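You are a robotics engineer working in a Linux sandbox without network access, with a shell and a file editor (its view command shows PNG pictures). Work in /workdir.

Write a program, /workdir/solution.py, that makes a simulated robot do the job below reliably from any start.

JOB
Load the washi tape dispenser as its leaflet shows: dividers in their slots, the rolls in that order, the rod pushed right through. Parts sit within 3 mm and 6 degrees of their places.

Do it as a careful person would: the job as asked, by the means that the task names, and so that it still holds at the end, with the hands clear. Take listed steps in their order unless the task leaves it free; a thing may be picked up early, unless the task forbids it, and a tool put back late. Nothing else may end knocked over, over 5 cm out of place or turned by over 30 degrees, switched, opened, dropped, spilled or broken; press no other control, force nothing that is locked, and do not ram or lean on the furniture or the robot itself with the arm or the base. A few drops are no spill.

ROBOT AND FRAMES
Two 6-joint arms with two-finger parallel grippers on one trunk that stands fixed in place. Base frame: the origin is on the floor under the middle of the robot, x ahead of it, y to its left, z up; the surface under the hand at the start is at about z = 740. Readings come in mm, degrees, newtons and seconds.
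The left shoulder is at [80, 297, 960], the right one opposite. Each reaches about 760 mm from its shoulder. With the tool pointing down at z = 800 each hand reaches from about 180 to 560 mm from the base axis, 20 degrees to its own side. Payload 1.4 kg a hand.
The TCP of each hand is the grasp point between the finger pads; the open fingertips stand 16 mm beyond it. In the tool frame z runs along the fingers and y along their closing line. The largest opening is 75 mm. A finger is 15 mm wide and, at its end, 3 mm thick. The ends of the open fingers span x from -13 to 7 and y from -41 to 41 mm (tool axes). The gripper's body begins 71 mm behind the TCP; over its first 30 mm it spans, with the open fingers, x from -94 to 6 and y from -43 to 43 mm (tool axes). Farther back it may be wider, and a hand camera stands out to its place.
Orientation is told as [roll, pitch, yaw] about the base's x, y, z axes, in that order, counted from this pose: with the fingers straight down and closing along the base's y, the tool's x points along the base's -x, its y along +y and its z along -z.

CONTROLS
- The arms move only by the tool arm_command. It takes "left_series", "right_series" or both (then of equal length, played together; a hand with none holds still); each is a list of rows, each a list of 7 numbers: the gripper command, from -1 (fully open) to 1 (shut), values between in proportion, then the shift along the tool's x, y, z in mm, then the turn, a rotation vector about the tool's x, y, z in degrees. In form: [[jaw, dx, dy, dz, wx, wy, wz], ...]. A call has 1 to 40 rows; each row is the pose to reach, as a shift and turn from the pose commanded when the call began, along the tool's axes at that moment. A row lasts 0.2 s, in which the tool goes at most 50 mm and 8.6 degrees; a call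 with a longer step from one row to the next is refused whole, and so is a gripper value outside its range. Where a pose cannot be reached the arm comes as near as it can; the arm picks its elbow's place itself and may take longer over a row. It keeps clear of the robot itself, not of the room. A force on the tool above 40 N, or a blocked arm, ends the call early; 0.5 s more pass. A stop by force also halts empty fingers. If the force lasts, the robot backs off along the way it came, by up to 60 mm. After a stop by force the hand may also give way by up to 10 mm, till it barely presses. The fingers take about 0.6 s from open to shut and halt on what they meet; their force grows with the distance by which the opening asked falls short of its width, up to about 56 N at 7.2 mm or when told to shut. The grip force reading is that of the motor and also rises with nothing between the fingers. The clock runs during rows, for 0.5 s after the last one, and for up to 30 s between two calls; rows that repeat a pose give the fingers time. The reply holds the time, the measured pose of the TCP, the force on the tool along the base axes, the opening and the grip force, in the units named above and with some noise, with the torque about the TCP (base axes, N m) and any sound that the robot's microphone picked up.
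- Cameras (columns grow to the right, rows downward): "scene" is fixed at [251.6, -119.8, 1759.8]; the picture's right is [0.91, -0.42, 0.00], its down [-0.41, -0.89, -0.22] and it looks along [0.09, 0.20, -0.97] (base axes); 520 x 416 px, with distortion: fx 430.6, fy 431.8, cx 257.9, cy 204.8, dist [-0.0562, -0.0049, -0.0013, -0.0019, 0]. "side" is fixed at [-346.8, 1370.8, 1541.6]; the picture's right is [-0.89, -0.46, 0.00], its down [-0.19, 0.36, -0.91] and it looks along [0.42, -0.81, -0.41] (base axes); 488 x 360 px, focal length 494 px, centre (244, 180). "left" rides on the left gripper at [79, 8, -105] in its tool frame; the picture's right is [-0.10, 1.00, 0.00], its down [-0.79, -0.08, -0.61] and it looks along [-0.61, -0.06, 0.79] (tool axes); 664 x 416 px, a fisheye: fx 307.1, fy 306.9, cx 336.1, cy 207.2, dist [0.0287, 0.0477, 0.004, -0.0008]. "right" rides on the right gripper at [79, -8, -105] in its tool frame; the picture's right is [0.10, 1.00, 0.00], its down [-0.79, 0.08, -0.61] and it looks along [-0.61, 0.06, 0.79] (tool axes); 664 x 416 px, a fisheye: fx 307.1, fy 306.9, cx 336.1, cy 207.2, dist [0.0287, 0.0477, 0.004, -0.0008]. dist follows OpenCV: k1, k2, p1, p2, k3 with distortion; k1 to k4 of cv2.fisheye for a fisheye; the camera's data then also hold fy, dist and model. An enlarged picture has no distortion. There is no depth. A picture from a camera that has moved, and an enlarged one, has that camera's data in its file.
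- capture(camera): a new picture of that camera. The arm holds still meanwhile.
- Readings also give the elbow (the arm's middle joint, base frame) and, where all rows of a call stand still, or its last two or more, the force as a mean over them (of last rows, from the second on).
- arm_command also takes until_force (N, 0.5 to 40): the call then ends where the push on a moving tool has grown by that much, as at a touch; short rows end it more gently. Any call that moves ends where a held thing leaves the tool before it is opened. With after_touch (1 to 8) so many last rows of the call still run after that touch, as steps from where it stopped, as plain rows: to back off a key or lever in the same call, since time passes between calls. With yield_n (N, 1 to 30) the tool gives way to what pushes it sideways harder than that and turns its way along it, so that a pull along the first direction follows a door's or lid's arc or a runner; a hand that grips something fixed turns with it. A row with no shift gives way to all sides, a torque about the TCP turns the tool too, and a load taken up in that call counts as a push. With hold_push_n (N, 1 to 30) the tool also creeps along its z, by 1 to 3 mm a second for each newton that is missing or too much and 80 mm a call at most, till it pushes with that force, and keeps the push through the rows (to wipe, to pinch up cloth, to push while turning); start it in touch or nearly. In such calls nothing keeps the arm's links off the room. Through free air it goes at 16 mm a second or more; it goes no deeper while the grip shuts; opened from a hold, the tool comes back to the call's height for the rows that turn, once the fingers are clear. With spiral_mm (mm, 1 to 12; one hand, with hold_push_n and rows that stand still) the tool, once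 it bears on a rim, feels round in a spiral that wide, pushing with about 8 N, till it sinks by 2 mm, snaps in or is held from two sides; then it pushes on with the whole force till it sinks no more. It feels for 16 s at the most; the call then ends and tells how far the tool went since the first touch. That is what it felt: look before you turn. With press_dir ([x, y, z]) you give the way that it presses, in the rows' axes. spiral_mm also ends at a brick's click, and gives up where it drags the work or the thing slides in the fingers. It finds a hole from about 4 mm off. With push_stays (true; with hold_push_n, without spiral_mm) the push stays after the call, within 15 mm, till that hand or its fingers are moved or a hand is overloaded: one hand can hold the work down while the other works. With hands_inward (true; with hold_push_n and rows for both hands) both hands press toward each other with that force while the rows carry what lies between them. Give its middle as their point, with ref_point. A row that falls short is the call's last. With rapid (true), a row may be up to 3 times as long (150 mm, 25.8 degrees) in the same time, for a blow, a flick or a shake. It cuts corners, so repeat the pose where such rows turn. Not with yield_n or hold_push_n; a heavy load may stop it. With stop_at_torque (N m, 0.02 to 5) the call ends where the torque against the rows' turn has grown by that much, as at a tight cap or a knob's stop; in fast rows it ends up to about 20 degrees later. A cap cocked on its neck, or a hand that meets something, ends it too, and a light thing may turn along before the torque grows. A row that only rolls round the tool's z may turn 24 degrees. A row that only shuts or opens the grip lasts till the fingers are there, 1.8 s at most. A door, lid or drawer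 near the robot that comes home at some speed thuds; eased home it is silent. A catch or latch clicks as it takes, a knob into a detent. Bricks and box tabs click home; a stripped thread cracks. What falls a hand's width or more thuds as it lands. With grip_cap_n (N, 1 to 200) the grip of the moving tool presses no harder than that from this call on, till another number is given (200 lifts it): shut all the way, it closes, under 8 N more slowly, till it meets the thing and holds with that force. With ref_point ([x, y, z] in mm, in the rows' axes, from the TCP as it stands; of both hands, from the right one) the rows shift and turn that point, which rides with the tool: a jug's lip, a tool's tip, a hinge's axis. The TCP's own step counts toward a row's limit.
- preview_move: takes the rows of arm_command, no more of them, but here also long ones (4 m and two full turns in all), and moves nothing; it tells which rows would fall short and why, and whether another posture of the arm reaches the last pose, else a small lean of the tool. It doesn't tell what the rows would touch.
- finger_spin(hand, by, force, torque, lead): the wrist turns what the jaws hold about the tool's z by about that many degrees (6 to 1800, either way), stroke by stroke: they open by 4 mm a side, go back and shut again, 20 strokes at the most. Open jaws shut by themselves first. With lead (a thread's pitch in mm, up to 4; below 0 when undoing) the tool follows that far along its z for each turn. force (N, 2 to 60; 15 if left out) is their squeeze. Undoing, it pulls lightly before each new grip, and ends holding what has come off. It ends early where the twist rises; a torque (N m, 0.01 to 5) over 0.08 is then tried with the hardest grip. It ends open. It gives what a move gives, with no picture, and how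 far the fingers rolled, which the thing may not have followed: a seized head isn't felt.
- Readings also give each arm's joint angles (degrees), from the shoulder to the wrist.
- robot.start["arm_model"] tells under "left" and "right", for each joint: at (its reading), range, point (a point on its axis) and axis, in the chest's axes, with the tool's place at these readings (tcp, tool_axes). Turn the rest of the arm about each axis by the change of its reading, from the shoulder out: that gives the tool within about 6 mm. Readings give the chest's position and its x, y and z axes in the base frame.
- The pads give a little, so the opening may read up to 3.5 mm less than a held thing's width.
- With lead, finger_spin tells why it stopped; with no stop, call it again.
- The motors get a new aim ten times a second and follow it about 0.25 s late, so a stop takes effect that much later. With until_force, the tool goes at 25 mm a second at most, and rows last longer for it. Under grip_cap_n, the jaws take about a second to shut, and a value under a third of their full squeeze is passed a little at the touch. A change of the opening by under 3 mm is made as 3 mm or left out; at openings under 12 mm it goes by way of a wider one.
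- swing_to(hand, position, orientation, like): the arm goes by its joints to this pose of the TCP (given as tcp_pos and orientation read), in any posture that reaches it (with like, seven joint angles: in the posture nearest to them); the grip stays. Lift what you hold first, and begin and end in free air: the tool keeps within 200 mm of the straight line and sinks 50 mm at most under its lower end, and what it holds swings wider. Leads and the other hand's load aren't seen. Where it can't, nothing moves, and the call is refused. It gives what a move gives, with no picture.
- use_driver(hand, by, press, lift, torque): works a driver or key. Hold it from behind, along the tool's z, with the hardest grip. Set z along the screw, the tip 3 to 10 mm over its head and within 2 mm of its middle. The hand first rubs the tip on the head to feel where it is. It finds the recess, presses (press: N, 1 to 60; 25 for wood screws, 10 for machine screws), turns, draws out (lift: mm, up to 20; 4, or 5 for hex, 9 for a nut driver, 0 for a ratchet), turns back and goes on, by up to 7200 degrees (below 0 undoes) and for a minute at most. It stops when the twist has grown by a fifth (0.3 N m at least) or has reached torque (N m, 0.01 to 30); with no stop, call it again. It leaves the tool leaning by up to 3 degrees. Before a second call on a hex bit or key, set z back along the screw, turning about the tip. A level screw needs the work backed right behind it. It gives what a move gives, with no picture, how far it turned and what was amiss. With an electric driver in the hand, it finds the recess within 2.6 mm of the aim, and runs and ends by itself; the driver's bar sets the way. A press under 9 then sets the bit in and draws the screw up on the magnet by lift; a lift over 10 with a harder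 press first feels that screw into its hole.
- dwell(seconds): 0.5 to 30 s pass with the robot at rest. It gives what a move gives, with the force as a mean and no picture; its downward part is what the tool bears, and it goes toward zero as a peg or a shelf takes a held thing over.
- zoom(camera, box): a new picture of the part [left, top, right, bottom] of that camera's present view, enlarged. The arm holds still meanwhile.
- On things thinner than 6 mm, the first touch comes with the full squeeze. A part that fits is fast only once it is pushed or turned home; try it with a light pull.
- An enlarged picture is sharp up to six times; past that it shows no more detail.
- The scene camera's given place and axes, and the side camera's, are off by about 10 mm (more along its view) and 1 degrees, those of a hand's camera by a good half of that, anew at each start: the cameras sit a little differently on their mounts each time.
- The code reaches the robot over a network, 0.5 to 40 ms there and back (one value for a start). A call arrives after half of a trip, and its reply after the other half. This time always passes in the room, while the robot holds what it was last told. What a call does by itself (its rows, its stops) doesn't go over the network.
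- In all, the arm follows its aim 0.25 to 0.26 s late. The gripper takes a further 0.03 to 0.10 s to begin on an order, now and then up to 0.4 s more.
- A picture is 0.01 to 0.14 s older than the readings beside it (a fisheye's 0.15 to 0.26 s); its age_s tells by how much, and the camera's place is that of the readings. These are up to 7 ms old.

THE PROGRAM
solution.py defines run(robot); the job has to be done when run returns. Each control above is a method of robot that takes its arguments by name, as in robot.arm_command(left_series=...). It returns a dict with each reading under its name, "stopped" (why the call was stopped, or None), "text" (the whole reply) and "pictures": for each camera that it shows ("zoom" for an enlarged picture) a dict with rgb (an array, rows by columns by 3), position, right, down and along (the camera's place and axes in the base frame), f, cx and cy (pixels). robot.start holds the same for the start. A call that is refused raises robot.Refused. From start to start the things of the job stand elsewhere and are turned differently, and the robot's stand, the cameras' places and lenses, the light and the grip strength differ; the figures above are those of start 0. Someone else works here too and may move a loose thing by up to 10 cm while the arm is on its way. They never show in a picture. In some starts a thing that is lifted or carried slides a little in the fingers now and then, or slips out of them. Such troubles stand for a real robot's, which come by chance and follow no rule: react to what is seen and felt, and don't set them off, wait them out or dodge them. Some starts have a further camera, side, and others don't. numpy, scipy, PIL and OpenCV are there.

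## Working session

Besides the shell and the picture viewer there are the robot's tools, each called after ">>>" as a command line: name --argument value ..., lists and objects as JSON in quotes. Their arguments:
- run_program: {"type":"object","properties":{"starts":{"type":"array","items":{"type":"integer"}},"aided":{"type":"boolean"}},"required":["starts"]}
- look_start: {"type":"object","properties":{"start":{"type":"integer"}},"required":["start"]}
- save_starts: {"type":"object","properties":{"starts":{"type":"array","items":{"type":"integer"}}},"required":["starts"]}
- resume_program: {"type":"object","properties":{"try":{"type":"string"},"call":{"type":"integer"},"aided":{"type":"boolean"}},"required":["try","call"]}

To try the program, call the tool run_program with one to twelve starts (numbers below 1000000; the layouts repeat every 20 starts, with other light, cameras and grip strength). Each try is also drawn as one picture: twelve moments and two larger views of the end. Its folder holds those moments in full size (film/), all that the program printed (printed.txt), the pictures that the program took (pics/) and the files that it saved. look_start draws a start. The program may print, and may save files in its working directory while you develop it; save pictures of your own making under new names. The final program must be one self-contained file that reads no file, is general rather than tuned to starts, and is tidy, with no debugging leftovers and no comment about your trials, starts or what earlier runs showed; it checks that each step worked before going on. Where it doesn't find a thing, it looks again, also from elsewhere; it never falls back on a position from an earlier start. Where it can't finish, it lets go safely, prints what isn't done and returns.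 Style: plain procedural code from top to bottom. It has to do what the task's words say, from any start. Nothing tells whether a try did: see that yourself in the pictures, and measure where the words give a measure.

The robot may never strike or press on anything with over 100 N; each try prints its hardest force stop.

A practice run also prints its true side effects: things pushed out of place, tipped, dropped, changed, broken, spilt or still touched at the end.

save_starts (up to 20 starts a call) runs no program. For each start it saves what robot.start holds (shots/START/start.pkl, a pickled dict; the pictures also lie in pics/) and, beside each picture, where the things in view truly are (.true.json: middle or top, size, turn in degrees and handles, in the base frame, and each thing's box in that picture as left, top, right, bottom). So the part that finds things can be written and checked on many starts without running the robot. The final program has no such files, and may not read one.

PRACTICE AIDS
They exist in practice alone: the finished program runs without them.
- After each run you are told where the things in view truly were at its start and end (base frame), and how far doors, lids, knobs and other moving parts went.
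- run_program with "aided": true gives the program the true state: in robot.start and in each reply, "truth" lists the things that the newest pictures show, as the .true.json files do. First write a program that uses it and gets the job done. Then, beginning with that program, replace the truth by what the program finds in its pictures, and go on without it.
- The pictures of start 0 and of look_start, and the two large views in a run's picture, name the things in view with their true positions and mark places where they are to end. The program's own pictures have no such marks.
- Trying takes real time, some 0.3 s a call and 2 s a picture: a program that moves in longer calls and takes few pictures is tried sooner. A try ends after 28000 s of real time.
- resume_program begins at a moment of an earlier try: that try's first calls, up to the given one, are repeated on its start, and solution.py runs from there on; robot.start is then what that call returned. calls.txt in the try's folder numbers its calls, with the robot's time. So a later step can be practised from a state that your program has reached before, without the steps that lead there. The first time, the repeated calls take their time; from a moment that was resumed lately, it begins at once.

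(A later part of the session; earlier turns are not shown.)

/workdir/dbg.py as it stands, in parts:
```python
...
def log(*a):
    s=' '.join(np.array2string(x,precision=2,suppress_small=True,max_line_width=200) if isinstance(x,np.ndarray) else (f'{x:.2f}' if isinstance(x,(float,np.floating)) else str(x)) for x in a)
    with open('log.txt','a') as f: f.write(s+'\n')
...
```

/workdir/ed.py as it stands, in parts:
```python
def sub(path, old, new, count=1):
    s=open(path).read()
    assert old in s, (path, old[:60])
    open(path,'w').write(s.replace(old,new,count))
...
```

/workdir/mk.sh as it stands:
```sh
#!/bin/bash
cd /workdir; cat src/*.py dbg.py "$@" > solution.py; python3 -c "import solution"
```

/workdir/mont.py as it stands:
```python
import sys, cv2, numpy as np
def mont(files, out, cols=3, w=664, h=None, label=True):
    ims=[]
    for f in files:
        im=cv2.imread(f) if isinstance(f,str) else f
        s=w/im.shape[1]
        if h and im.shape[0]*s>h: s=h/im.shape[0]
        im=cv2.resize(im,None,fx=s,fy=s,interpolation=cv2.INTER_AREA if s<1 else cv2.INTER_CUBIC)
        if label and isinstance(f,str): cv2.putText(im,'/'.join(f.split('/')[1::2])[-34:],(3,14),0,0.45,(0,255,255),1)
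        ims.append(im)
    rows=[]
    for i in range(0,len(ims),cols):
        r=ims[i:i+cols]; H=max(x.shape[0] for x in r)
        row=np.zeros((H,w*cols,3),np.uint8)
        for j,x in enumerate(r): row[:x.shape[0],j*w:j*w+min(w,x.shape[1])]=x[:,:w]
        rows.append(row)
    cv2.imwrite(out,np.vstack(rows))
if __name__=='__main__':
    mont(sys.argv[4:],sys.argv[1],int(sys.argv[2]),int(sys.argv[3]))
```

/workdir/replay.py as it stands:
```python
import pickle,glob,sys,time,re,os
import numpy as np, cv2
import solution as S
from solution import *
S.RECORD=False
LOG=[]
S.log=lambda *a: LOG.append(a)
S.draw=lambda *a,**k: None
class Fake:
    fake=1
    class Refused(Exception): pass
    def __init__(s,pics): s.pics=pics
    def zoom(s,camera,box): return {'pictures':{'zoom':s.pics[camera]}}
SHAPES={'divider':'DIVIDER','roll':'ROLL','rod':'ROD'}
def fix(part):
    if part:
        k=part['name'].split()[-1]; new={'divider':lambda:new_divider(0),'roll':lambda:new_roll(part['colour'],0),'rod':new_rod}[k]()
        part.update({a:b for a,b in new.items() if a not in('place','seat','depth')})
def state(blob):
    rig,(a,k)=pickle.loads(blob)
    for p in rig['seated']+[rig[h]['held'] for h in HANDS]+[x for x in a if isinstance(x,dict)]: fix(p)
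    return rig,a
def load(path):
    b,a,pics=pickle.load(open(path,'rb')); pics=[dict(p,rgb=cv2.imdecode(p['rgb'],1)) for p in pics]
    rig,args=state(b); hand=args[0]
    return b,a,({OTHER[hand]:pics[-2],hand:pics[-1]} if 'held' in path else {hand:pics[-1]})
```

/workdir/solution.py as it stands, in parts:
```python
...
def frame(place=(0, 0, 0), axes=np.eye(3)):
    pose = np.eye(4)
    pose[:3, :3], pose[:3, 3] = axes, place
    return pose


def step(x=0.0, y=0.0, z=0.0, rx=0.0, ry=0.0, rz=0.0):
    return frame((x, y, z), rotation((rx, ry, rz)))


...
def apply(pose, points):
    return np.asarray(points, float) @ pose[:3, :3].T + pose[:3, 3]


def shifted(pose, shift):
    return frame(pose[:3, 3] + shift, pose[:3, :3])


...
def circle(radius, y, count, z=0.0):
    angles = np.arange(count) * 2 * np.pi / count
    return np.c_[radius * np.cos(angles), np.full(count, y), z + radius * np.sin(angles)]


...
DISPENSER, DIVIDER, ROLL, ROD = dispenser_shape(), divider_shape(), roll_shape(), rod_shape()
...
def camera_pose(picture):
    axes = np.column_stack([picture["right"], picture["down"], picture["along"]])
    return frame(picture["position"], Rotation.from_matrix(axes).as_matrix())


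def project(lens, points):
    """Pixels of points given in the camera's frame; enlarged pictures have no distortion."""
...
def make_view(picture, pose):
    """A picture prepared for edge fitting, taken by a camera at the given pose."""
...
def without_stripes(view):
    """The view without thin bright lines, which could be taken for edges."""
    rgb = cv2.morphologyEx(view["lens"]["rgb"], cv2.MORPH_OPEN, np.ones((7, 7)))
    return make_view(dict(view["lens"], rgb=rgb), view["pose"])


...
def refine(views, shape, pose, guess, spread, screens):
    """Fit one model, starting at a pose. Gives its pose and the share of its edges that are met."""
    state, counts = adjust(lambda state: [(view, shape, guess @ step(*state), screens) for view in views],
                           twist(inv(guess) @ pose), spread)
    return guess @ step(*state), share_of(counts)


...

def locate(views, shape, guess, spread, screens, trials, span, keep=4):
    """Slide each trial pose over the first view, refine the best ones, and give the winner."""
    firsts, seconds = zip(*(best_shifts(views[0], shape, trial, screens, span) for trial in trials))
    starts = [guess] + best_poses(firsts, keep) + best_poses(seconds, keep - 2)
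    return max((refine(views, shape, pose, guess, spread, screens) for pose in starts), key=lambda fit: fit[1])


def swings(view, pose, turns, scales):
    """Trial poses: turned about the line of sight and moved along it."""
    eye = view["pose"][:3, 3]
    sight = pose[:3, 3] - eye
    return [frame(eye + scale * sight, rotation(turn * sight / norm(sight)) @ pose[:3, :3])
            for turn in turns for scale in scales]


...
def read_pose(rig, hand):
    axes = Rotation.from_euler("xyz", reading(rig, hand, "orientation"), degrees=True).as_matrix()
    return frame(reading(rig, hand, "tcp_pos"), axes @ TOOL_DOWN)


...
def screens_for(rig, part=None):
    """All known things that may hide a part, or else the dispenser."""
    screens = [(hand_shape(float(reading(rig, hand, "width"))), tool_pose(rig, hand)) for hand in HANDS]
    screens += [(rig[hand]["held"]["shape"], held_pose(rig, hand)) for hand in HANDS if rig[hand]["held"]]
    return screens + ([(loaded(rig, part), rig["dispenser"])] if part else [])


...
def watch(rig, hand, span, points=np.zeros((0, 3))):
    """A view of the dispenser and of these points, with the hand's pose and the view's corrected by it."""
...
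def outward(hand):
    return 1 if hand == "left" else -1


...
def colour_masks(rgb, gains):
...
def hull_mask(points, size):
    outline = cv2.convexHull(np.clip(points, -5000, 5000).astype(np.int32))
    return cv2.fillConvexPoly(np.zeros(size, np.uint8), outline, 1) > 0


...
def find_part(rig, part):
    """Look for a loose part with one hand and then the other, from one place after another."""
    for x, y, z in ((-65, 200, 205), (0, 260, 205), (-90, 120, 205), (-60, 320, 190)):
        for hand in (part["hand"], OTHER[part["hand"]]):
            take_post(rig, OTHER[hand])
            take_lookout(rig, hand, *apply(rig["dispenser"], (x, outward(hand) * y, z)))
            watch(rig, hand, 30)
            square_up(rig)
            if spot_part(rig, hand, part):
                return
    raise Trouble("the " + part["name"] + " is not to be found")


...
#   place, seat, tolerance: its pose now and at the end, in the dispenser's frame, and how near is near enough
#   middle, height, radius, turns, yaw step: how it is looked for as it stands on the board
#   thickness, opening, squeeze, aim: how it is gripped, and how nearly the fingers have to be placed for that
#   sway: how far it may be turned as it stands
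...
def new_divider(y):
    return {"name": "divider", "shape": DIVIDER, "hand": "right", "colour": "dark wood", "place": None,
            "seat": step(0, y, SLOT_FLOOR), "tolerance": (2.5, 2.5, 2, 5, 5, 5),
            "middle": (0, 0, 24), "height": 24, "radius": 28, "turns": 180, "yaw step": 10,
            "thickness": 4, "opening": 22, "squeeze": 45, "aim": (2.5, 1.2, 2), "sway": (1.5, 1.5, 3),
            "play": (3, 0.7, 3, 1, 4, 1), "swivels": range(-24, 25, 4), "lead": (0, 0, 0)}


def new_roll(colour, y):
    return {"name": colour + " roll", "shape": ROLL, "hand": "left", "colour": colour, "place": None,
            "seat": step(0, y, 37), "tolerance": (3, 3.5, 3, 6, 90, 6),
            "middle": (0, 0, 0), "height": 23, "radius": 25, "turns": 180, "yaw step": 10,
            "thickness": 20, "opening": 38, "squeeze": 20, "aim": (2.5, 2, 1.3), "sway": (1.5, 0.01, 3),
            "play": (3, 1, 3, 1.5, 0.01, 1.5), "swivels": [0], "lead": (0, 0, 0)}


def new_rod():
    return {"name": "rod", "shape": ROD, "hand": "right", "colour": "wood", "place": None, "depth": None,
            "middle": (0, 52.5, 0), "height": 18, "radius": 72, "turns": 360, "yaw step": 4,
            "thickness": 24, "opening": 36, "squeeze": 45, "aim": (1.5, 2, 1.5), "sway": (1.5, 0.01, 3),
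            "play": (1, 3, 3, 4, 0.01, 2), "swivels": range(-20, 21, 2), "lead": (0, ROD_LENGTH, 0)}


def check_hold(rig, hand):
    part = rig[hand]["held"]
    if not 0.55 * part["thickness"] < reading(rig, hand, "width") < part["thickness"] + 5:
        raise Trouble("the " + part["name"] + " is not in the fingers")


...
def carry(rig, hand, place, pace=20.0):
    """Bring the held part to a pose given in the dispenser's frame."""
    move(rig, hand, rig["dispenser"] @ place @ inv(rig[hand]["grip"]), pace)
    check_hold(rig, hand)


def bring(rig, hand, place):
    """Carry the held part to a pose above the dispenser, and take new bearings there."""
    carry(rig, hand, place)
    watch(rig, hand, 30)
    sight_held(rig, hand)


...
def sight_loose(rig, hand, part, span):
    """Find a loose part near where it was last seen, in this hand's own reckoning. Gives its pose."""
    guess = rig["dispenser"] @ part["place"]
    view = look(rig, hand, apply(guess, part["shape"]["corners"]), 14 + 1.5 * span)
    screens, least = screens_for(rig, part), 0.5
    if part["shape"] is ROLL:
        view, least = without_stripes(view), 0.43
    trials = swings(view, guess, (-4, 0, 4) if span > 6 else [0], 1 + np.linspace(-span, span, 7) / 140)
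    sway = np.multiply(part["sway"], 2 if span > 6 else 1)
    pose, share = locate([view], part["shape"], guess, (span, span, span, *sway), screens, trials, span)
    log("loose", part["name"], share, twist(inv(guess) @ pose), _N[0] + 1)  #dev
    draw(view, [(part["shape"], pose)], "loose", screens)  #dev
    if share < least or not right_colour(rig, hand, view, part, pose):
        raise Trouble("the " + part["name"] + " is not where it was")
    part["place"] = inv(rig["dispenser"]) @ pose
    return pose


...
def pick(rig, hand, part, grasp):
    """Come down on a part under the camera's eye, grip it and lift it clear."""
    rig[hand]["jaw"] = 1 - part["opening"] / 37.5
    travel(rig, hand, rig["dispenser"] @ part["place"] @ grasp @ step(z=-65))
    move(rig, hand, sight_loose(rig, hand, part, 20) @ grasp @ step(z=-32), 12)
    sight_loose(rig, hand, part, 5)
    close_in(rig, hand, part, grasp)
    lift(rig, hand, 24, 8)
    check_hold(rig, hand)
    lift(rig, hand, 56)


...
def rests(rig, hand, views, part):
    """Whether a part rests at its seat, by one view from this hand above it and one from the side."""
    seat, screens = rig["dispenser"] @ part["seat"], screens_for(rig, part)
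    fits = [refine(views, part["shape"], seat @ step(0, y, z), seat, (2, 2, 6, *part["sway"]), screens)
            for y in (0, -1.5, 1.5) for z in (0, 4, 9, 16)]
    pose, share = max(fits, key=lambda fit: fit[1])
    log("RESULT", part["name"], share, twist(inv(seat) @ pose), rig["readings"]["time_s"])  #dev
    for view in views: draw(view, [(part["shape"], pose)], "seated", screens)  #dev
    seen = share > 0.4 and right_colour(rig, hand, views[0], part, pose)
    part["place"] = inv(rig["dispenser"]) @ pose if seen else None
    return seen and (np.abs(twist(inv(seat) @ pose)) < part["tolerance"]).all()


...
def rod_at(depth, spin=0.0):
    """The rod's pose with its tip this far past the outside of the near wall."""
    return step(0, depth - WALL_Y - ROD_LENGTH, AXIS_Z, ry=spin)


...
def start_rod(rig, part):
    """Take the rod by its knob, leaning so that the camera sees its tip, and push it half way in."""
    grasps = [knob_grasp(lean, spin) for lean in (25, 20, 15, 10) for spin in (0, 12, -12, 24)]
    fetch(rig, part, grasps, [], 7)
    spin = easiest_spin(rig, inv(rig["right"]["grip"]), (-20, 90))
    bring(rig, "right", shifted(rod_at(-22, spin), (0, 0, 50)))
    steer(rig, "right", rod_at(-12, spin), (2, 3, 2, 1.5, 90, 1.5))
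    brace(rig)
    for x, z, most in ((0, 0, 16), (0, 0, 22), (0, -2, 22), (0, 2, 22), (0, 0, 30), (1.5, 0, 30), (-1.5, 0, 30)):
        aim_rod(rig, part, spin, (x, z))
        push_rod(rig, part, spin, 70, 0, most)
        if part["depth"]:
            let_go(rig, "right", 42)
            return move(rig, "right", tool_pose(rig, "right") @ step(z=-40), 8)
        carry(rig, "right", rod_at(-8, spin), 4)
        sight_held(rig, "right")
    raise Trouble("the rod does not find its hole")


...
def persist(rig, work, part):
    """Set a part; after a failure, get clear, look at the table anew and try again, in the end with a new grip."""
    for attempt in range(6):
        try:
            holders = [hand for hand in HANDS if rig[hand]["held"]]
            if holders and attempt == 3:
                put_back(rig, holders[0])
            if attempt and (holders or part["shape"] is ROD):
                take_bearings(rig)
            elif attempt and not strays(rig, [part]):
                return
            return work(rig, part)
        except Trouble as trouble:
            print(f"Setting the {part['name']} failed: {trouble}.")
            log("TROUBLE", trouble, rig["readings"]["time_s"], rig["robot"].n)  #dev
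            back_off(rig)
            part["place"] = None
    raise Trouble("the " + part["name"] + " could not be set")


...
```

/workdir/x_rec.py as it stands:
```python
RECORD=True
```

>>> run_program --starts '[99,102,103]'

```text
start 99: the program ran to its end; ended at 237 s after 119 calls; force stops 0; side effects: none; picture: runs/037_start99/film.png
truly, at the start (base frame, mm): wooden divider middle [484.0, -254.0, 772.0], turned -90.0 degrees; wooden divider middle [484.0, -294.0, 772.0], turned -90.0 degrees; wooden divider middle [484.0, -334.0, 772.0], turned -90.0 degrees; pink washi roll middle [454.0, 142.0, 771.0], turned 0.0 degrees; yellow washi roll middle [454.0, 246.0, 771.0], turned 0.0 degrees; green washi roll middle [454.0, 90.0, 771.0], turned 0.0 degrees; blue washi roll middle [454.0, 194.0, 771.0], turned 0.0 degrees; knobbed rod middle [349.0, -291.0, 766.0], turned 1.0 degrees; painting cloth middle [661.0, 457.0, 760.0], its own corners [[643.0, 454.0, 741.0], [602.0, 376.0, 747.0], [706.0, 427.0, 741.0], [756.0, 563.0, 758.0]], 29% lying open
truly, at the end (base frame, mm): wooden divider middle [484.0, -254.0, 772.0], turned -90.0 degrees; wooden divider middle [484.0, -294.0, 772.0], turned -90.0 degrees; wooden divider middle [484.0, -334.0, 772.0], turned -90.0 degrees; pink washi roll middle [454.0, 142.0, 771.0], turned 0.0 degrees; yellow washi roll middle [454.0, 246.0, 771.0], turned 0.0 degrees; green washi roll middle [454.0, 90.0, 771.0], turned 0.0 degrees; blue washi roll middle [454.0, 194.0, 771.0], turned 0.0 degrees; knobbed rod middle [349.0, -291.0, 766.0], turned 1.0 degrees; painting cloth middle [661.0, 457.0, 760.0], its own corners [[643.0, 454.0, 741.0], [602.0, 376.0, 747.0], [706.0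, 427.0, 741.0], [756.0, 563.0, 758.0]], 29% lying open
Setting the divider failed: the divider is not where it was.
Setting the divider failed: the divider is not where it was.
Setting the divider failed: the divider is not where it was.
Setting the divider failed: the divider is not where it was.
Setting the divider failed: the divider is not where it was.
Setting the divider failed: the divider is not where it was.
Stopped, as the divider could not be set. Not done: the dividers, the rolls, the rod.

start 102: the program ran to its end; ended at 588 s after 568 calls; force stops 0; side effects: none; picture: runs/037_start102/film.png
truly, at the start (base frame, mm): wooden divider middle [484.0, -154.0, 772.0], turned -90.0 degrees; wooden divider middle [484.0, -194.0, 772.0], turned -90.0 degrees; wooden divider middle [484.0, -234.0, 772.0], turned -90.0 degrees; pink washi roll middle [454.0, 242.0, 771.0], turned 0.0 degrees; yellow washi roll middle [454.0, 346.0, 771.0], turned 0.0 degrees; green washi roll middle [454.0, 190.0, 771.0], turned 0.0 degrees; blue washi roll middle [454.0, 294.0, 771.0], turned 0.0 degrees; knobbed rod middle [349.0, -191.0, 766.0], turned 1.0 degrees; tape project board middle [434.0, 46.0, 753.0], turned -90.0 degrees; tape dispenser middle [450.0, 66.0, 776.0], turned -90.0 degrees
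truly, at the end (base frame, mm): wooden divider middle [472.0, 89.0, 780.0], turned -93.0 degrees; wooden divider middle [469.0, 32.0, 780.0], turned -93.0 degrees; wooden divider middle [471.0, 61.0, 780.0], turned -93.0 degrees; pink washi roll middle [472.0, 103.0, 785.0], turned -3.0 degrees; yellow washi roll middle [470.0, 75.0, 785.0], turned 177.0 degrees; green washi roll middle [470.0, 46.0, 785.0], turned -3.0 degrees; blue washi roll middle [468.0, 18.0, 785.0], turned -3.0 degrees; knobbed rod middle [469.0, 48.0, 785.0], turned 178.0 degrees; tape project board middle [436.0, 45.0, 753.0], turned -90.0 degrees; tape dispenser middle [456.0, 61.0, 776.0], turned -93.0 degrees
Done: the dispenser holds its dividers, the rolls pink, yellow, green, blue and the rod.

start 103: the program ran to its end; ended at 557 s after 526 calls; force stops 0; side effects: none; picture: runs/037_start103/film.png
truly, at the start (base frame, mm): wooden divider middle [384.0, -304.0, 772.0], turned -90.0 degrees; wooden divider middle [384.0, -344.0, 772.0], turned -90.0 degrees; wooden divider middle [384.0, -384.0, 772.0], turned -90.0 degrees; pink washi roll middle [354.0, 92.0, 771.0], turned 0.0 degrees; yellow washi roll middle [354.0, 196.0, 771.0], turned 0.0 degrees; green washi roll middle [354.0, 40.0, 771.0], turned 0.0 degrees; blue washi roll middle [354.0, 144.0, 771.0], turned 0.0 degrees; knobbed rod middle [249.0, -341.0, 766.0], turned 1.0 degrees; tape dispenser middle [350.0, -84.0, 776.0], turned -90.0 degrees; tape project board middle [334.0, -104.0, 753.0], turned -90.0 degrees; dispenser leaflet middle [662.0, -58.0, 873.0], turned -99.0 degrees
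truly, at the end (base frame, mm): wooden divider middle [370.0, -115.0, 780.0], turned -92.0 degrees; wooden divider middle [371.0, -58.0, 780.0], turned -92.0 degrees; wooden divider middle [370.0, -87.0, 780.0], turned -92.0 degrees; pink washi roll middle [371.0, -44.0, 785.0], turned 1.0 degrees; yellow washi roll middle [371.0, -73.0, 785.0], turned -2.0 degrees; green washi roll middle [370.0, -101.0, 785.0], turned -2.0 degrees; blue washi roll middle [369.0, -130.0, 785.0], turned -2.0 degrees; knobbed rod middle [369.0, -99.0, 785.0], turned -2.0 degrees; tape dispenser middle [356.0, -86.0, 776.0], turned -92.0 degrees; tape project board middle [336.0, -105.0, 753.0], turned -90.0 degrees; dispenser leaflet middle [662.0, -58.0, 873.0], turned -99.0 degrees
Done: the dispenser holds its dividers, the rolls pink, yellow, green, blue and the rod.
```

```bash
cd /workdir && ./lg 99 | grep -E "loose|spot|rooms|NOTE" | cut -c1-150; python3 mont.py /tmp/a.png 4 390 $(ls runs/037_start99/o*loose.jpg | head -8)
```

```text
spot left [454.26 -57.65 748.] [558.83 252.7 748.] 0 0.19 [483.74 178.85 745.15 -1.45 1.79 -2.16]
spot left [454.26 -57.65 748.] [558.83 252.7 748.] 16 0.12 [585.89 297.23 797.13 -0.12 -6.12 9.3]
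spot left [454.26 -57.65 748.] [558.83 252.7 748.] -16 0.16 [569.11 270.82 820.06 -2.7 -7.11 -18.02]
spot left [454.26 -57.65 748.] [558.83 252.7 748.] 32 0.12 [563.35 234.73 857.18 -10.84 -18.93 36.91]
spot left [454.26 -57.65 748.] [558.83 252.7 748.] -32 0.17 [573.25 280.95 813.36 -1.85 -12.68 -26.48]
spot right [555.35 246.92 748.] [585.23 124.74 748.] 0 0.17 [564.86 132.91 818.51 15.75 -9.89 10.79]
spot right [555.35 246.92 748.] [585.23 124.74 748.] 16 0.19 [674.75 181.42 721.74 15.62 -2.92 12.27]
spot right [555.35 246.92 748.] [585.23 124.74 748.] -16 0.16 [612.41 45.64 813.05 -6.19 -1.41 -14.88]
spot right [555.35 246.92 748.] [585.23 124.74 748.] 32 0.15 [651.78 95.4 778.73 9.01 14.03 16.64]
spot right [555.35 246.92 748.] [585.23 124.74 748.] -32 0.10 [598.32 41.34 832.79 0.51 -11.72 -26.53]
spot right [539.44 -191.63 748.] [494.59 -25.41 748.] 0 0.74 [481.43 -23.31 763.62 2.84 2.61 -4.48]
NOTE dispenser [469.1 -33.1 748. 0. 0. 0.2] [0.2 -0.1 -0.1 -0.1 0.6 0.7 0.1 -0.4 0.1 0.2 0. 0.2] [0.6 -0.6 -0. -0.9 0.3 -1.5 -0.8 0.3 -0.2 -0.2 -0.5 0
NOTE order ['pink', 'yellow', 'green', 'blue']
spot divider right 32.45 0.58 [21.76 -299.61 -1.62 -0.11 0. 0.11]
spot divider right 25.77 0.57 [21.5 -259.37 -1.3 -0.03 0. 0.1]
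spot divider right 22.53 0.61 [21.49 -219.32 -1.59 -0.04 0. 0.14]
rooms [23. 27. 31. 34. 37. 13. -24.]
loose divider 0.68 [-3.68 -2.21 10.7 -0.79 -3.28 -0.68] 12
loose divider 0.58 [0.29 0.58 -1.5 0.07 -0.89 0.05] 13
loose divider 0.49 [0.28 -1.7 -0.04 0.09 -1.04 -1.02] 14
rooms [22. 26. 29. 33. 36. 10. -28.]
loose divider 0.44 [-14.13 -1.48 -21.95 -2.23 2.27 -1.14] 17
rooms [22. 26. 30. 33. 36. 11. -27.]
loose divider 0.40 [-6.87 -1.57 -28.07 -2.25 3.08 -1.2] 20
rooms [22. 26. 30. 33. 36. 11. -28.]
loose divider 0.39 [-7.04 -1.47 -27.02 -2.27 3.02 -1.25] 23
rooms [22. 26. 30. 33. 36. 11. -28.]
loose divider 0.45 [-14.22 -1.61 -22.97 -2.31 1.92 -1.1] 26
rooms [22. 26. 30. 33. 36. 11. -27.]
loose divider 0.37 [-10.68 -1. -14.19 -2.31 -0.35 -1.35] 29
```

View /tmp/a.png

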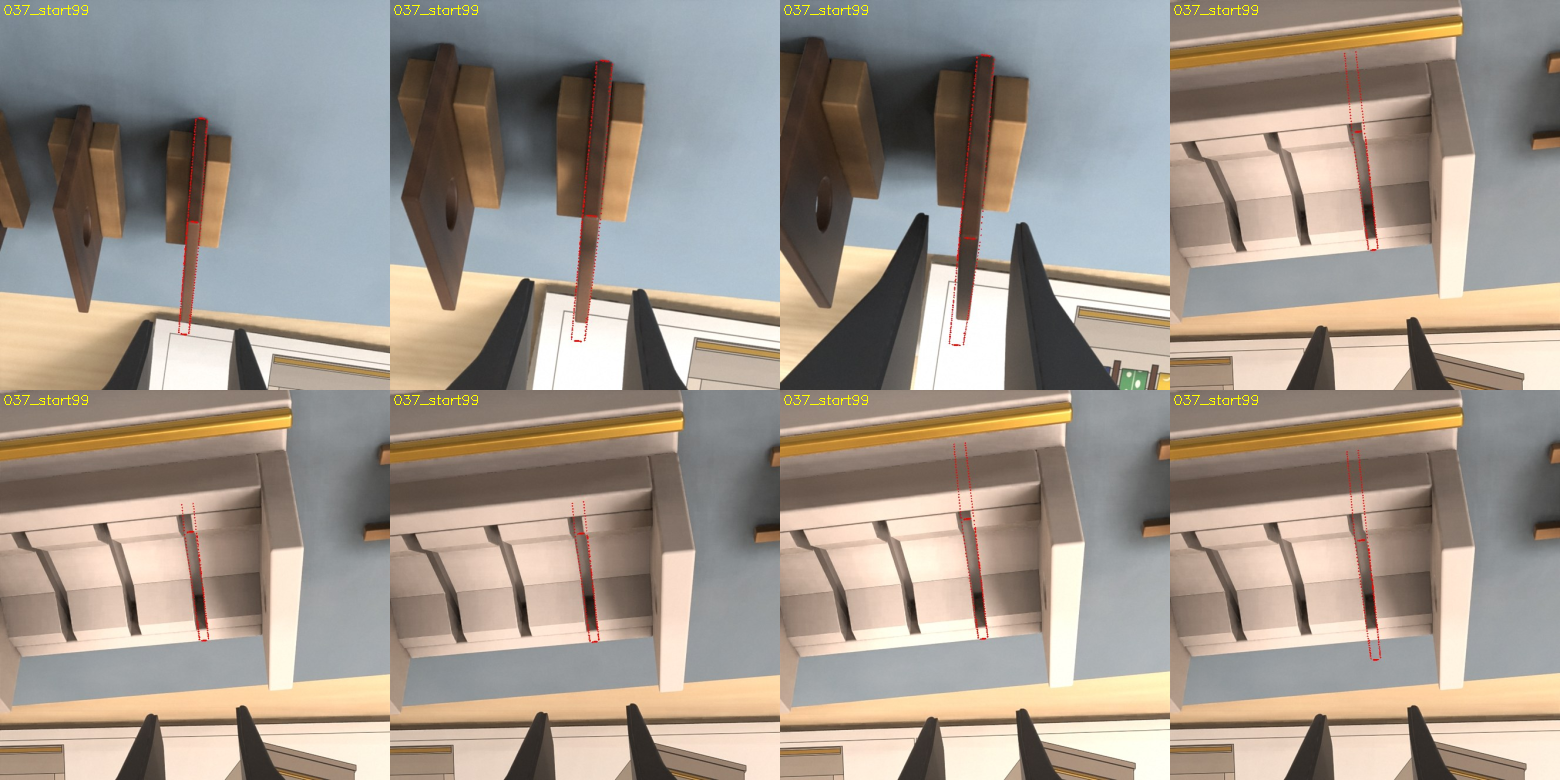

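```bash
cd /workdir && cat > t25.py <<'EOF'
import glob,re,numpy as np
rows={}
res=[]
for f in glob.glob('runs/03[0237]*/log.txt'):
    k=0
    for l in open(f):
        if l.startswith('rooms'): k=0
        elif l.startswith('closed'): k=-99
        elif l.startswith('loose') and k>=0:
            name=l.split()[1] if l.split()[1] in('divider','rod') else 'roll'
            v=[float(x) for x in re.findall(r'-?\d+\.\d*',l)]
            rows.setdefault((name,min(k,3)),[]).append(v[:7]); k+=1
        elif l.startswith('RESULT divider'):
            res.append([float(x) for x in re.findall(r'-?\d+\.\d*',l)][:7]+[f])
for key in sorted(rows):
    a=np.array(rows[key]); print(key,len(a),'share',np.percentile(a[:,0],[0,5,50]).round(2),'med',np.median(a[:,1:],0).round(1),'p95',np.percentile(np.abs(a[:,1:]),95,axis=0).round(1),'max',np.abs(a[:,1:4]).max(0).round(1))
a=np.array([r[:7] for r in res]); print('seated dividers',len(a),np.percentile(a[:,0],[0,2,5,25,50]).round(2))
for r in res:
    if r[0]<0.52: print(r)
EOF
python3 t25.py; ./lg 99 | grep RESULT; python3 mont.py /tmp/a.png 4 390 $(ls runs/037_start99/o*seated.jpg | head -2) $(ls runs/037_start102/o*seated.jpg | sed -n '1,2p;5,6p') $(ls runs/037_start102/o*seated.jpg | tail -12 | head -2)
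```

```text
('divider', 0) 77 share [0.37 0.45 0.79] med [ 0.6 -2.2  0.6 -0.7 -0.2 -0.2] p95 [ 7.1  5.8 15.7  2.2  2.   1.6] max [14.2  6.9 28.1]
('divider', 1) 72 share [0.58 0.73 0.78] med [-0.2 -0.1  0.5 -0.   0.  -0. ] p95 [2.4 1.7 1.7 0.3 1.  0.4] max [5.  2.2 3. ]
('divider', 2) 72 share [0.49 0.72 0.79] med [-0.1  0.2  0.1  0.  -0.   0. ] p95 [1.4 1.4 1.4 0.2 0.9 0.2] max [4.6 2.  2.5]
('divider', 3) 27 share [0.7  0.74 0.8 ] med [0.  0.2 0.1 0.  0.  0. ] p95 [1.4 1.7 0.8 0.2 0.7 0.3] max [1.6 2.  1. ]
('rod', 0) 25 share [0.65 0.82 0.85] med [-2.   0.8 -1.4 -0.6  0.  -0.1] p95 [ 9.9 20.6  3.   1.5  0.   0.4] max [11.6 29.8  3.4]
('rod', 1) 25 share [0.81 0.82 0.86] med [ 0.2  0.5  0.4 -0.   0.   0.1] p95 [1.4 2.2 1.1 0.4 0.  0.3] max [1.6 6.9 1.3]
('rod', 2) 25 share [0.8  0.81 0.85] med [ 0.2  0.4 -0.1  0.   0.  -0. ] p95 [0.8 1.5 0.8 0.1 0.  0.3] max [1.  1.7 0.8]
('rod', 3) 2 share [0.83 0.83 0.84] med [ 0.  -0.3  0.4 -0.   0.  -0. ] p95 [0.2 0.5 0.6 0.  0.  0. ] max [0.2 0.5 0.6]
('roll', 0) 96 share [0.53 0.59 0.71] med [ 1.4 -1.   1.  -0.2  0.   0.2] p95 [3.8 3.8 2.8 1.1 0.  1.1] max [18.5 13.8 20.4]
('roll', 1) 96 share [0.44 0.59 0.68] med [ 0.6  0.3 -0.3  0.   0.   0.1] p95 [1.6 1.9 1.3 0.8 0.  0.9] max [3.7 2.7 4.6]
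('roll', 2) 94 share [0.58 0.62 0.7 ] med [ 0.1 -0.2 -0.1  0.   0.  -0. ] p95 [0.7 1.3 0.9 0.4 0.  0.6] max [1.3 1.6 1.4]
('roll', 3) 17 share [0.6  0.62 0.7 ] med [-0.1 -0.1  0.1  0.   0.  -0. ] p95 [0.7 1.6 0.5 0.2 0.  0.4] max [0.7 2.  0.8]
seated dividers 145 [0.23 0.42 0.65 0.71 0.76]
[0.42, 0.03, 0.46, 10.36, 0.33, 0.23, 0.05, 'runs/037_start99/log.txt']
[0.42, 0.17, 0.46, 10.12, -0.48, 0.26, 0.02, 'runs/037_start99/log.txt']
[0.42, 0.15, 0.45, 10.19, -0.23, 0.24, 0.01, 'runs/037_start99/log.txt']
[0.42, 0.11, 0.47, 10.34, 0.22, 0.16, 0.07, 'runs/037_start99/log.txt']
[0.42, 0.07, 0.47, 10.17, -0.18, 0.22, -0.0, 'runs/037_start99/log.txt']
[0.29, -2.21, -1.33, 15.95, 1.52, -0.66, -1.85, 'runs/033_start83/log.txt']
[0.23, -2.29, 2.09, 11.69, -0.41, -0.76, -1.68, 'runs/033_start73/log.txt']
RESULT divider 0.42 [0.03 0.46 10.36 0.33 0.23 0.05] 123.30
RESULT divider 0.42 [0.17 0.46 10.12 -0.48 0.26 0.02] 146.40
RESULT divider 0.42 [0.15 0.45 10.19 -0.23 0.24 0.01] 169.70
RESULT divider 0.42 [0.11 0.47 10.34 0.22 0.16 0.07] 192.90
RESULT divider 0.42 [0.07 0.47 10.17 -0.18 0.22 -0.] 215.90
```

View /tmp/a.png

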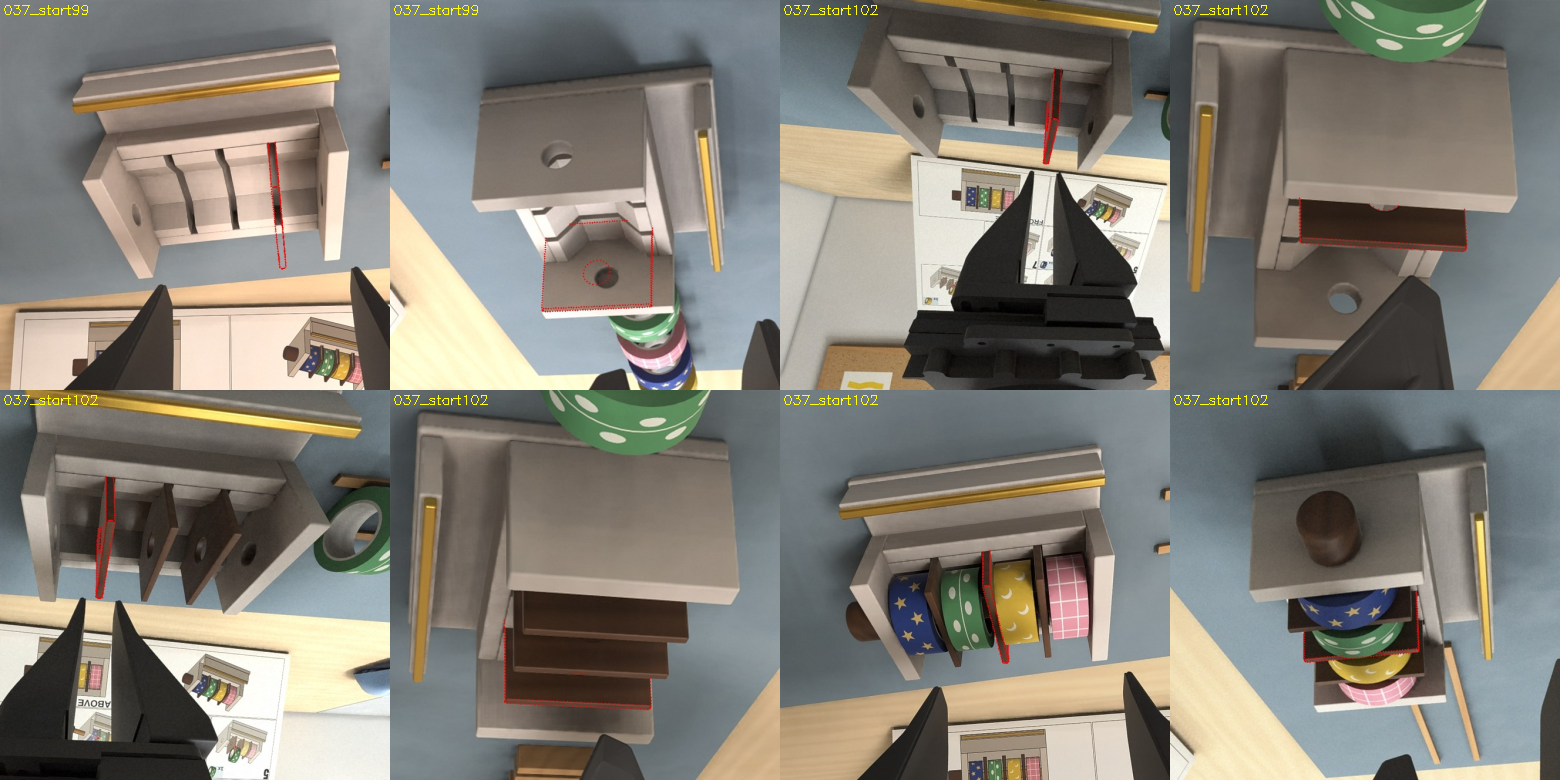

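```bash
cd /workdir && grep -n "#dev" src/30_arm.py | cut -c1-250; cat > t26.py <<'EOF'
import glob,re,numpy as np
m=[];sd=[];sr=[]
for f in sorted(glob.glob('runs/03[027]*/log.txt')):
    L=open(f).read().split('\n')
    closed=[i for i,l in enumerate(L) if l.startswith('closed')]
    held=[i for i,l in enumerate(L) if l.startswith('held rod')]
    if held:
        c=max(i for i in closed if i<held[0])
        print(f[5:17],' | '.join(re.sub(r' +',' ',l)[:62] for l in L[c+1:held[0]] if 'right' in l)[:200], '|', re.sub(r' +',' ',L[held[0]])[:34])
        m+=[float(l.split()[2]) for l in L[held[0]:] if l.startswith('loose rod')]
    sd+=[float(l.split()[2]) for l in L if l.startswith('RESULT divider')]
    sr+=[float(l.split()[3]) for l in L if l.startswith('RESULT') and ' roll ' in l]
print('rod in dispenser',np.sort(m)[:10],np.median(m)); print('seated div',np.sort(sd)[:12]); print('seated roll',np.sort(sr)[:12])
EOF
python3 t26.py
```

```text
197:    log("mount", hand, share, twist(inv(tool) @ found))  #dev
239:        view["share"] = share  #dev
243:        log("   watch", hand, share, gap(tool, tool_pose(rig, hand)).round(1), "err", error.round(1), "q", joint_angles(rig, hand).round()) if share < 0.5 or span > 10 or norm(found[:3, 3] - known[:3, 3]) > 3 else 0  #dev
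248:        draw(view, [(loaded(rig), known)], "nodisp")  #dev
030_start66/  watch right 0.72 [-1.5 -0.9 -0.2 0.1 0.9 0.1] err [-0.6 -3.7  | held rod 0.70 [0.65 0.76 0.67] [ -
030_start67/  watch right 0.65 [-2.2 0.5 -1.7 0.7 0.9 0.3] err [ 9.5 -4.2 0 | held rod 0.67 [0.66 0.82 0.61] [ -
030_start68/  watch right 0.73 [-2.4 0.8 -0.6 0.3 1. 0.1] err [ 7.1 -0.5 2. | held rod 0.72 [0.71 0.81 0.73] [ -
030_start69/  watch right 0.67 [-2.2 -1.4 -0.6 0.4 0.2 -0.2] err [-1.4 2.6  | held rod 0.71 [0.61 0.75 0.71] [ 0
030_start70/  watch right 0.77 [-1.8 -0.2 -0.4 0.7 0.5 0.1] err [ 1.1 -3.8  | held rod 0.74 [0.75 0.82 0.74] [ -
030_start71/  watch right 0.64 [-2.5 -1.1 0.3 0.5 1. 0. ] err [11.5 6.7 3.2 | held rod 0.70 [0.62 0.82 0.69] [ -
030_start72/  watch right 0.60 [-1.9 -1. -0.6 0.3 -0. 0. ] err [-3.9 -6.2 1 | held rod 0.73 [0.48 0.73 0.75] [ -
030_start73/  watch right 0.71 [ 0.8 2.1 -0.2 0.6 1.9 -0. ] err [16.9 -1.1  | held rod 0.69 [0.69 0.79 0.72] [ -
032_start74/  watch right 0.71 [-2. -0.6 -0.8 0.2 0.4 0. ] err [ 6.7 -0.1 3 | held rod 0.66 [0.69 0.8 0.66] [ -0
032_start75/  watch right 0.68 [ 1.6 -9.1 4.4 0.4 0.8 0.5] err [ 0.9 -17.1  | held rod 0.73 [0.64 0.77 0.73] [ 0
032_start77/  watch right 0.71 [-3.6 -1.6 -0.1 0.5 0.4 -0.2] err [17. 4.9 3 | held rod 0.71 [0.7 0.77 0.72] [ -1
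032_start78/  watch right 0.72 [-0.2 -0.7 -0.4 0.3 0.6 -0. ] err [ 2.3 4.9  | held rod 0.75 [0.67 0.81 0.74] [ 0
032_start79/  watch right 0.64 [-1. -0.8 -1.1 -0. 0.1 -0.2] err [ 7.6 3.2 1 | held rod 0.75 [0.65 0.76 0.75] [ 1
032_start80/  watch right 0.63 [-1.1 0.3 -1.1 0.8 1.1 0.1] err [-2.4 -5.1 - | held rod 0.74 [0.6 0.74 0.74] [ -1
032_start81/  watch right 0.71 [ 0.4 -9.6 3.7 -0. 0.2 0.3] err [11.5 -4.5 7 | held rod 0.70 [0.65 0.77 0.72] [ 1
032_start82/  watch right 0.73 [ 3.5 6.4 -4.1 0.7 0.9 0.7] err [ 1.2 0.3 -4 | held rod 0.71 [0.65 0.78 0.43] [ 4
032_start84/  watch right 0.69 [-0.9 0.6 -0.7 0.8 0.6 0.2] err [ 3.2 2.8 0. | held rod 0.71 [0.68 0.78 0.7 ] [ -
032_start85/  watch right 0.65 [-1.6 -1.1 -0.1 0.7 0.1 -0.1] err [-0.7 0.1  | held rod 0.75 [0.6 0.77 0.75] [ -0
032_start86/  watch right 0.69 [ 8.7 -1. -0.5 0.1 1.6 2.2] err [ 9.4 -4.2 1 | held rod 0.70 [0.3 0.79 0.73] [ -2
037_start102  watch right 0.69 [ 0.6 5.3 -2.4 0.9 0.7 0.4] err [-2.6 -0.9 - | held rod 0.74 [0.64 0.78 0.58] [ 3
037_start103  watch right 0.66 [-2.6 1.4 -0.3 0. 0.6 -0.1] err [ 3.6 -6.1 2 | held rod 0.73 [0.57 0.84 0.74] [ -
rod in dispenser [0.73 0.73 0.78 0.8  0.8  0.81 0.82 0.82 0.82 0.82] 0.84
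seated div [0.42 0.42 0.42 0.42 0.42 0.65 0.66 0.67 0.67 0.68 0.68 0.68]
seated roll [0.31 0.33 0.66 0.66 0.69 0.69 0.69 0.69 0.69 0.7  0.7  0.7 ]
```

```bash
cd /workdir && cat > t27.py <<'EOF'
import glob,re,numpy as np
out={}
for f in sorted(glob.glob('runs/03[0257]*/log.txt')):
    L=open(f).read().split('\n')
    for i,l in enumerate(L[:-2]):
        if l.startswith('closed') and 'watch' in L[i+1]:
            nxt=[x for x in L[i+1:i+5] if x.startswith('held')]
            if not nxt: continue
            name=nxt[0].split()[1]; name=name if name in('divider','rod') else 'roll'
            v=[float(x) for x in re.findall(r'-?\d+\.\d*',L[i+1])][:7]
            out.setdefault(name,[]).append(v)
for k,v in out.items():
    a=np.array(v); d=np.linalg.norm(a[:,1:4],axis=1); print(k,len(a),'share',np.percentile(a[:,0],[0,5,50]).round(2),'shift',np.percentile(d,[50,90,97,100]).round(1),'turn',np.percentile(np.linalg.norm(a[:,4:],axis=1),[50,90,100]).round(1))
EOF
python3 t27.py; cat ed.py; grep -n "source" src/*.py
```

```text
divider 72 share [0.62 0.65 0.72] shift [ 6.3  8.9 10.2 12.2] turn [0.7 0.9 2.1]
roll 84 share [0.62 0.64 0.71] shift [ 5.5  9.1 10.3 11.3] turn [0.9 1.5 1.8]
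rod 21 share [0.6  0.63 0.69] shift [ 2.6  8.8 10.3 10.3] turn [0.9 1.4 2.7]
def sub(path, old, new, count=1):
    s=open(path).read()
    assert old in s, (path, old[:60])
    open(path,'w').write(s.replace(old,new,count))
def span(path, a, b, new):
    s=open(path).read(); i=s.index(a); j=s.index(b,i) if b else len(s)
    open(path,'w').write(s[:i]+new+s[j:])
g='src/10_geometry.py'; f='src/20_fit.py'; a='src/30_arm.py'; s='src/40_survey.py'; p='src/50_parts.py'; m='src/60_main.py'
src/50_parts.py:150:    rig[hand].update(held=part, grip=grip, source=read_pose(rig, hand) @ grip)
src/60_main.py:24:    part, goal = rig[hand]["held"], rig[hand]["source"] @ inv(rig[hand]["grip"])
```

```bash
cd /workdir && python3 - <<'EOF'
from ed import *
sub(p,'''#   middle, height, radius, turns, yaw step: how it is looked for as it stands on the board
''','''#   source: its pose by the arm's readings when it was last gripped
#   middle, height, radius, turns, yaw step: how it is looked for as it stands on the board
#   least, slant: the share of its edges that a fit has to meet, and from how far aside it is first looked at
''')
sub(p,'''"colour": "dark wood", "place": None,
''','''"colour": "dark wood", "place": None, "source": None,
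''')
sub(p,'''"turns": 180, "yaw step": 10,
            "thickness": 4,''','''"turns": 180, "yaw step": 10, "least": 0.5, "slant": 40,
            "thickness": 4,''')
sub(p,'''"colour": colour, "place": None,
''','''"colour": colour, "place": None, "source": None,
''')
sub(p,'''"turns": 180, "yaw step": 10,
            "thickness": 20,''','''"turns": 180, "yaw step": 10, "least": 0.43, "slant": 0,
            "thickness": 20,''')
sub(p,'''"place": None, "depth": None,
''','''"place": None, "source": None,
            "depth": None,
''')
sub(p,'''"turns": 360, "yaw step": 4,
''','''"turns": 360, "yaw step": 4, "least": 0.6, "slant": 0,
''')
sub(p,'''    screens, least = screens_for(rig, part), 0.5
    if part["shape"] is ROLL:
        view, least = without_stripes(view), 0.43
''','''    if part["shape"] is ROLL:
        view = without_stripes(view)
''')
sub(p,'''    sway = np.multiply(part["sway"], 2 if span > 6 else 1)
    pose, share = locate([view], part["shape"], guess, (span, span, span, *sway), screens, trials, span)
''','''    spread, screens = np.r_[span, span, span, np.multiply(part["sway"], 2 if span > 6 else 1)], screens_for(rig, part)
    pose, share = locate([view], part["shape"], guess, spread, screens, trials, span, toll=0.05 / span)
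''')
sub(p,'if share < least or not','if share < part["least"] or not')
sub(p,'seen = share > 0.4 and','seen = share > part["least"] and')
sub(p,'''    rig[hand].update(held=part, grip=grip, source=read_pose(rig, hand) @ grip)
''','''    part["source"] = read_pose(rig, hand) @ grip
    rig[hand].update(held=part, grip=grip)
''')
sub(p,'''part["place"] @ grasp @ step(z=-65))''','''part["place"] @ grasp @ step(0, -outward(hand) * part["slant"], -65))''')
sub(p,'''def bring(rig, hand, place):''','''def bring(rig, hand, place, span=30):''')
sub(p,'''    carry(rig, hand, place)
    watch(rig, hand, 30)
''','''    carry(rig, hand, place)
    watch(rig, hand, span)
''')
sub(p,'''shifted(rod_at(-22, spin), (0, 0, 50)))''','''shifted(rod_at(-22, spin), (0, 0, 50)), 10)''')
sub(m,'''    part, goal = rig[hand]["held"], rig[hand]["source"] @ inv(rig[hand]["grip"])
''','''    part = rig[hand]["held"]
    goal = part["source"] @ inv(rig[hand]["grip"])
''')
sub(m,'''(holders or part["shape"] is ROD):''','''(holders or part["source"] is None or part["shape"] is ROD):''')
sub(f,'''def locate(views, shape, guess, spread, screens, trials, span, keep=4):
    """Slide each trial pose over the first view, refine the best ones, and give the winner."""
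''','''def locate(views, shape, guess, spread, screens, trials, span, keep=4, toll=0.0):
    """Slide each trial pose over the first view and refine the best ones. Each mm from the guess costs a toll."""
''')
sub(f,'''    return max((refine(views, shape, pose, guess, spread, screens) for pose in starts), key=lambda fit: fit[1])
''','''    fits = [refine(views, shape, pose, guess, spread, screens) for pose in starts]
    return max(fits, key=lambda fit: fit[1] - toll * norm((fit[0] - guess)[:3, 3]))
''')
sub(s,'((-65, 200, 205), (0, 260, 205), (-90, 120, 205), (-60, 320, 190))','((-85, 200, 205), (0, 260, 205), (-120, 120, 205), (-60, 320, 190))')
EOF
./mk.sh x_rec.py; cat > t28.py <<'EOF'
from replay import *
import solution as S, json
from mont import mont
ims=[]
for run,n in [('036_start102',449),('036_start102',451),('036_start102',453),('036_start102',460),('036_start103',436),('036_start103',440)]:
    f=f'runs/{run}/pics/{n}_zoom'; pic=json.load(open(f+'.json')); pic['rgb']=cv2.imread(f+'.png')[:,:,::-1].copy()
    view=make_view(pic,camera_pose(pic)); part=new_rod()
    mid=np.array([349,-191+10,766.]) if '102' in run else np.array([249,-341+10,766.])
    out=[]
    for yaw in (0,180):
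        g=frame(mid)@step(rz=yaw)@step(0,-52.5 - (10 if yaw==0 else 10))
        pose,share=locate([view],ROD,g,(20,20,20,3,0.02,6),[],swings(view,g,(-8,-4,0,4,8),1+np.linspace(-30,30,9)/140),30)
        masks=colour_masks(pic['rgb'],np.ones(3)); to=inv(view['pose'])@pose
        knob=hull_mask(project(pic,apply(to,np.vstack([circle(11,y,12) for y in (-19,-1)]))),masks['pink'].shape)
        v=pic['rgb'].max(2)
        out.append((yaw,round(share,2),round(np.median(v[knob])/np.median(v[masks['board']]),2),round((masks['wood']&~masks['dark wood'])[knob].mean(),2),round(masks['dark wood'][knob].mean(),2)))
    print(run,n,out)
EOF
python3 t28.py
```

```text
036_start102 449 [(0, np.float64(0.84), np.float64(0.67), np.float64(0.31), np.float64(0.69)), (180, np.float64(0.67), np.float64(0.96), np.float64(0.62), np.float64(0.09))]
036_start102 451 [(0, np.float64(0.79), np.float64(0.69), np.float64(0.33), np.float64(0.67)), (180, np.float64(0.63), np.float64(0.92), np.float64(0.31), np.float64(0.07))]
036_start102 453 [(0, np.float64(0.77), np.float64(0.71), np.float64(0.36), np.float64(0.64)), (180, np.float64(0.63), np.float64(0.91), np.float64(0.24), np.float64(0.14))]
036_start102 460 [(0, np.float64(0.62), np.float64(0.66), np.float64(0.43), np.float64(0.45)), (180, np.float64(0.61), np.float64(0.86), np.float64(0.21), np.float64(0.18))]
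036_start103 436 [(0, np.float64(0.84), np.float64(0.47), np.float64(0.0), np.float64(0.81)), (180, np.float64(0.59), np.float64(1.13), np.float64(0.34), np.float64(0.0))]
036_start103 440 [(0, np.float64(0.82), np.float64(0.34), np.float64(0.0), np.float64(0.91)), (180, np.float64(0.52), np.float64(1.32), np.float64(0.14), np.float64(0.0))]
```

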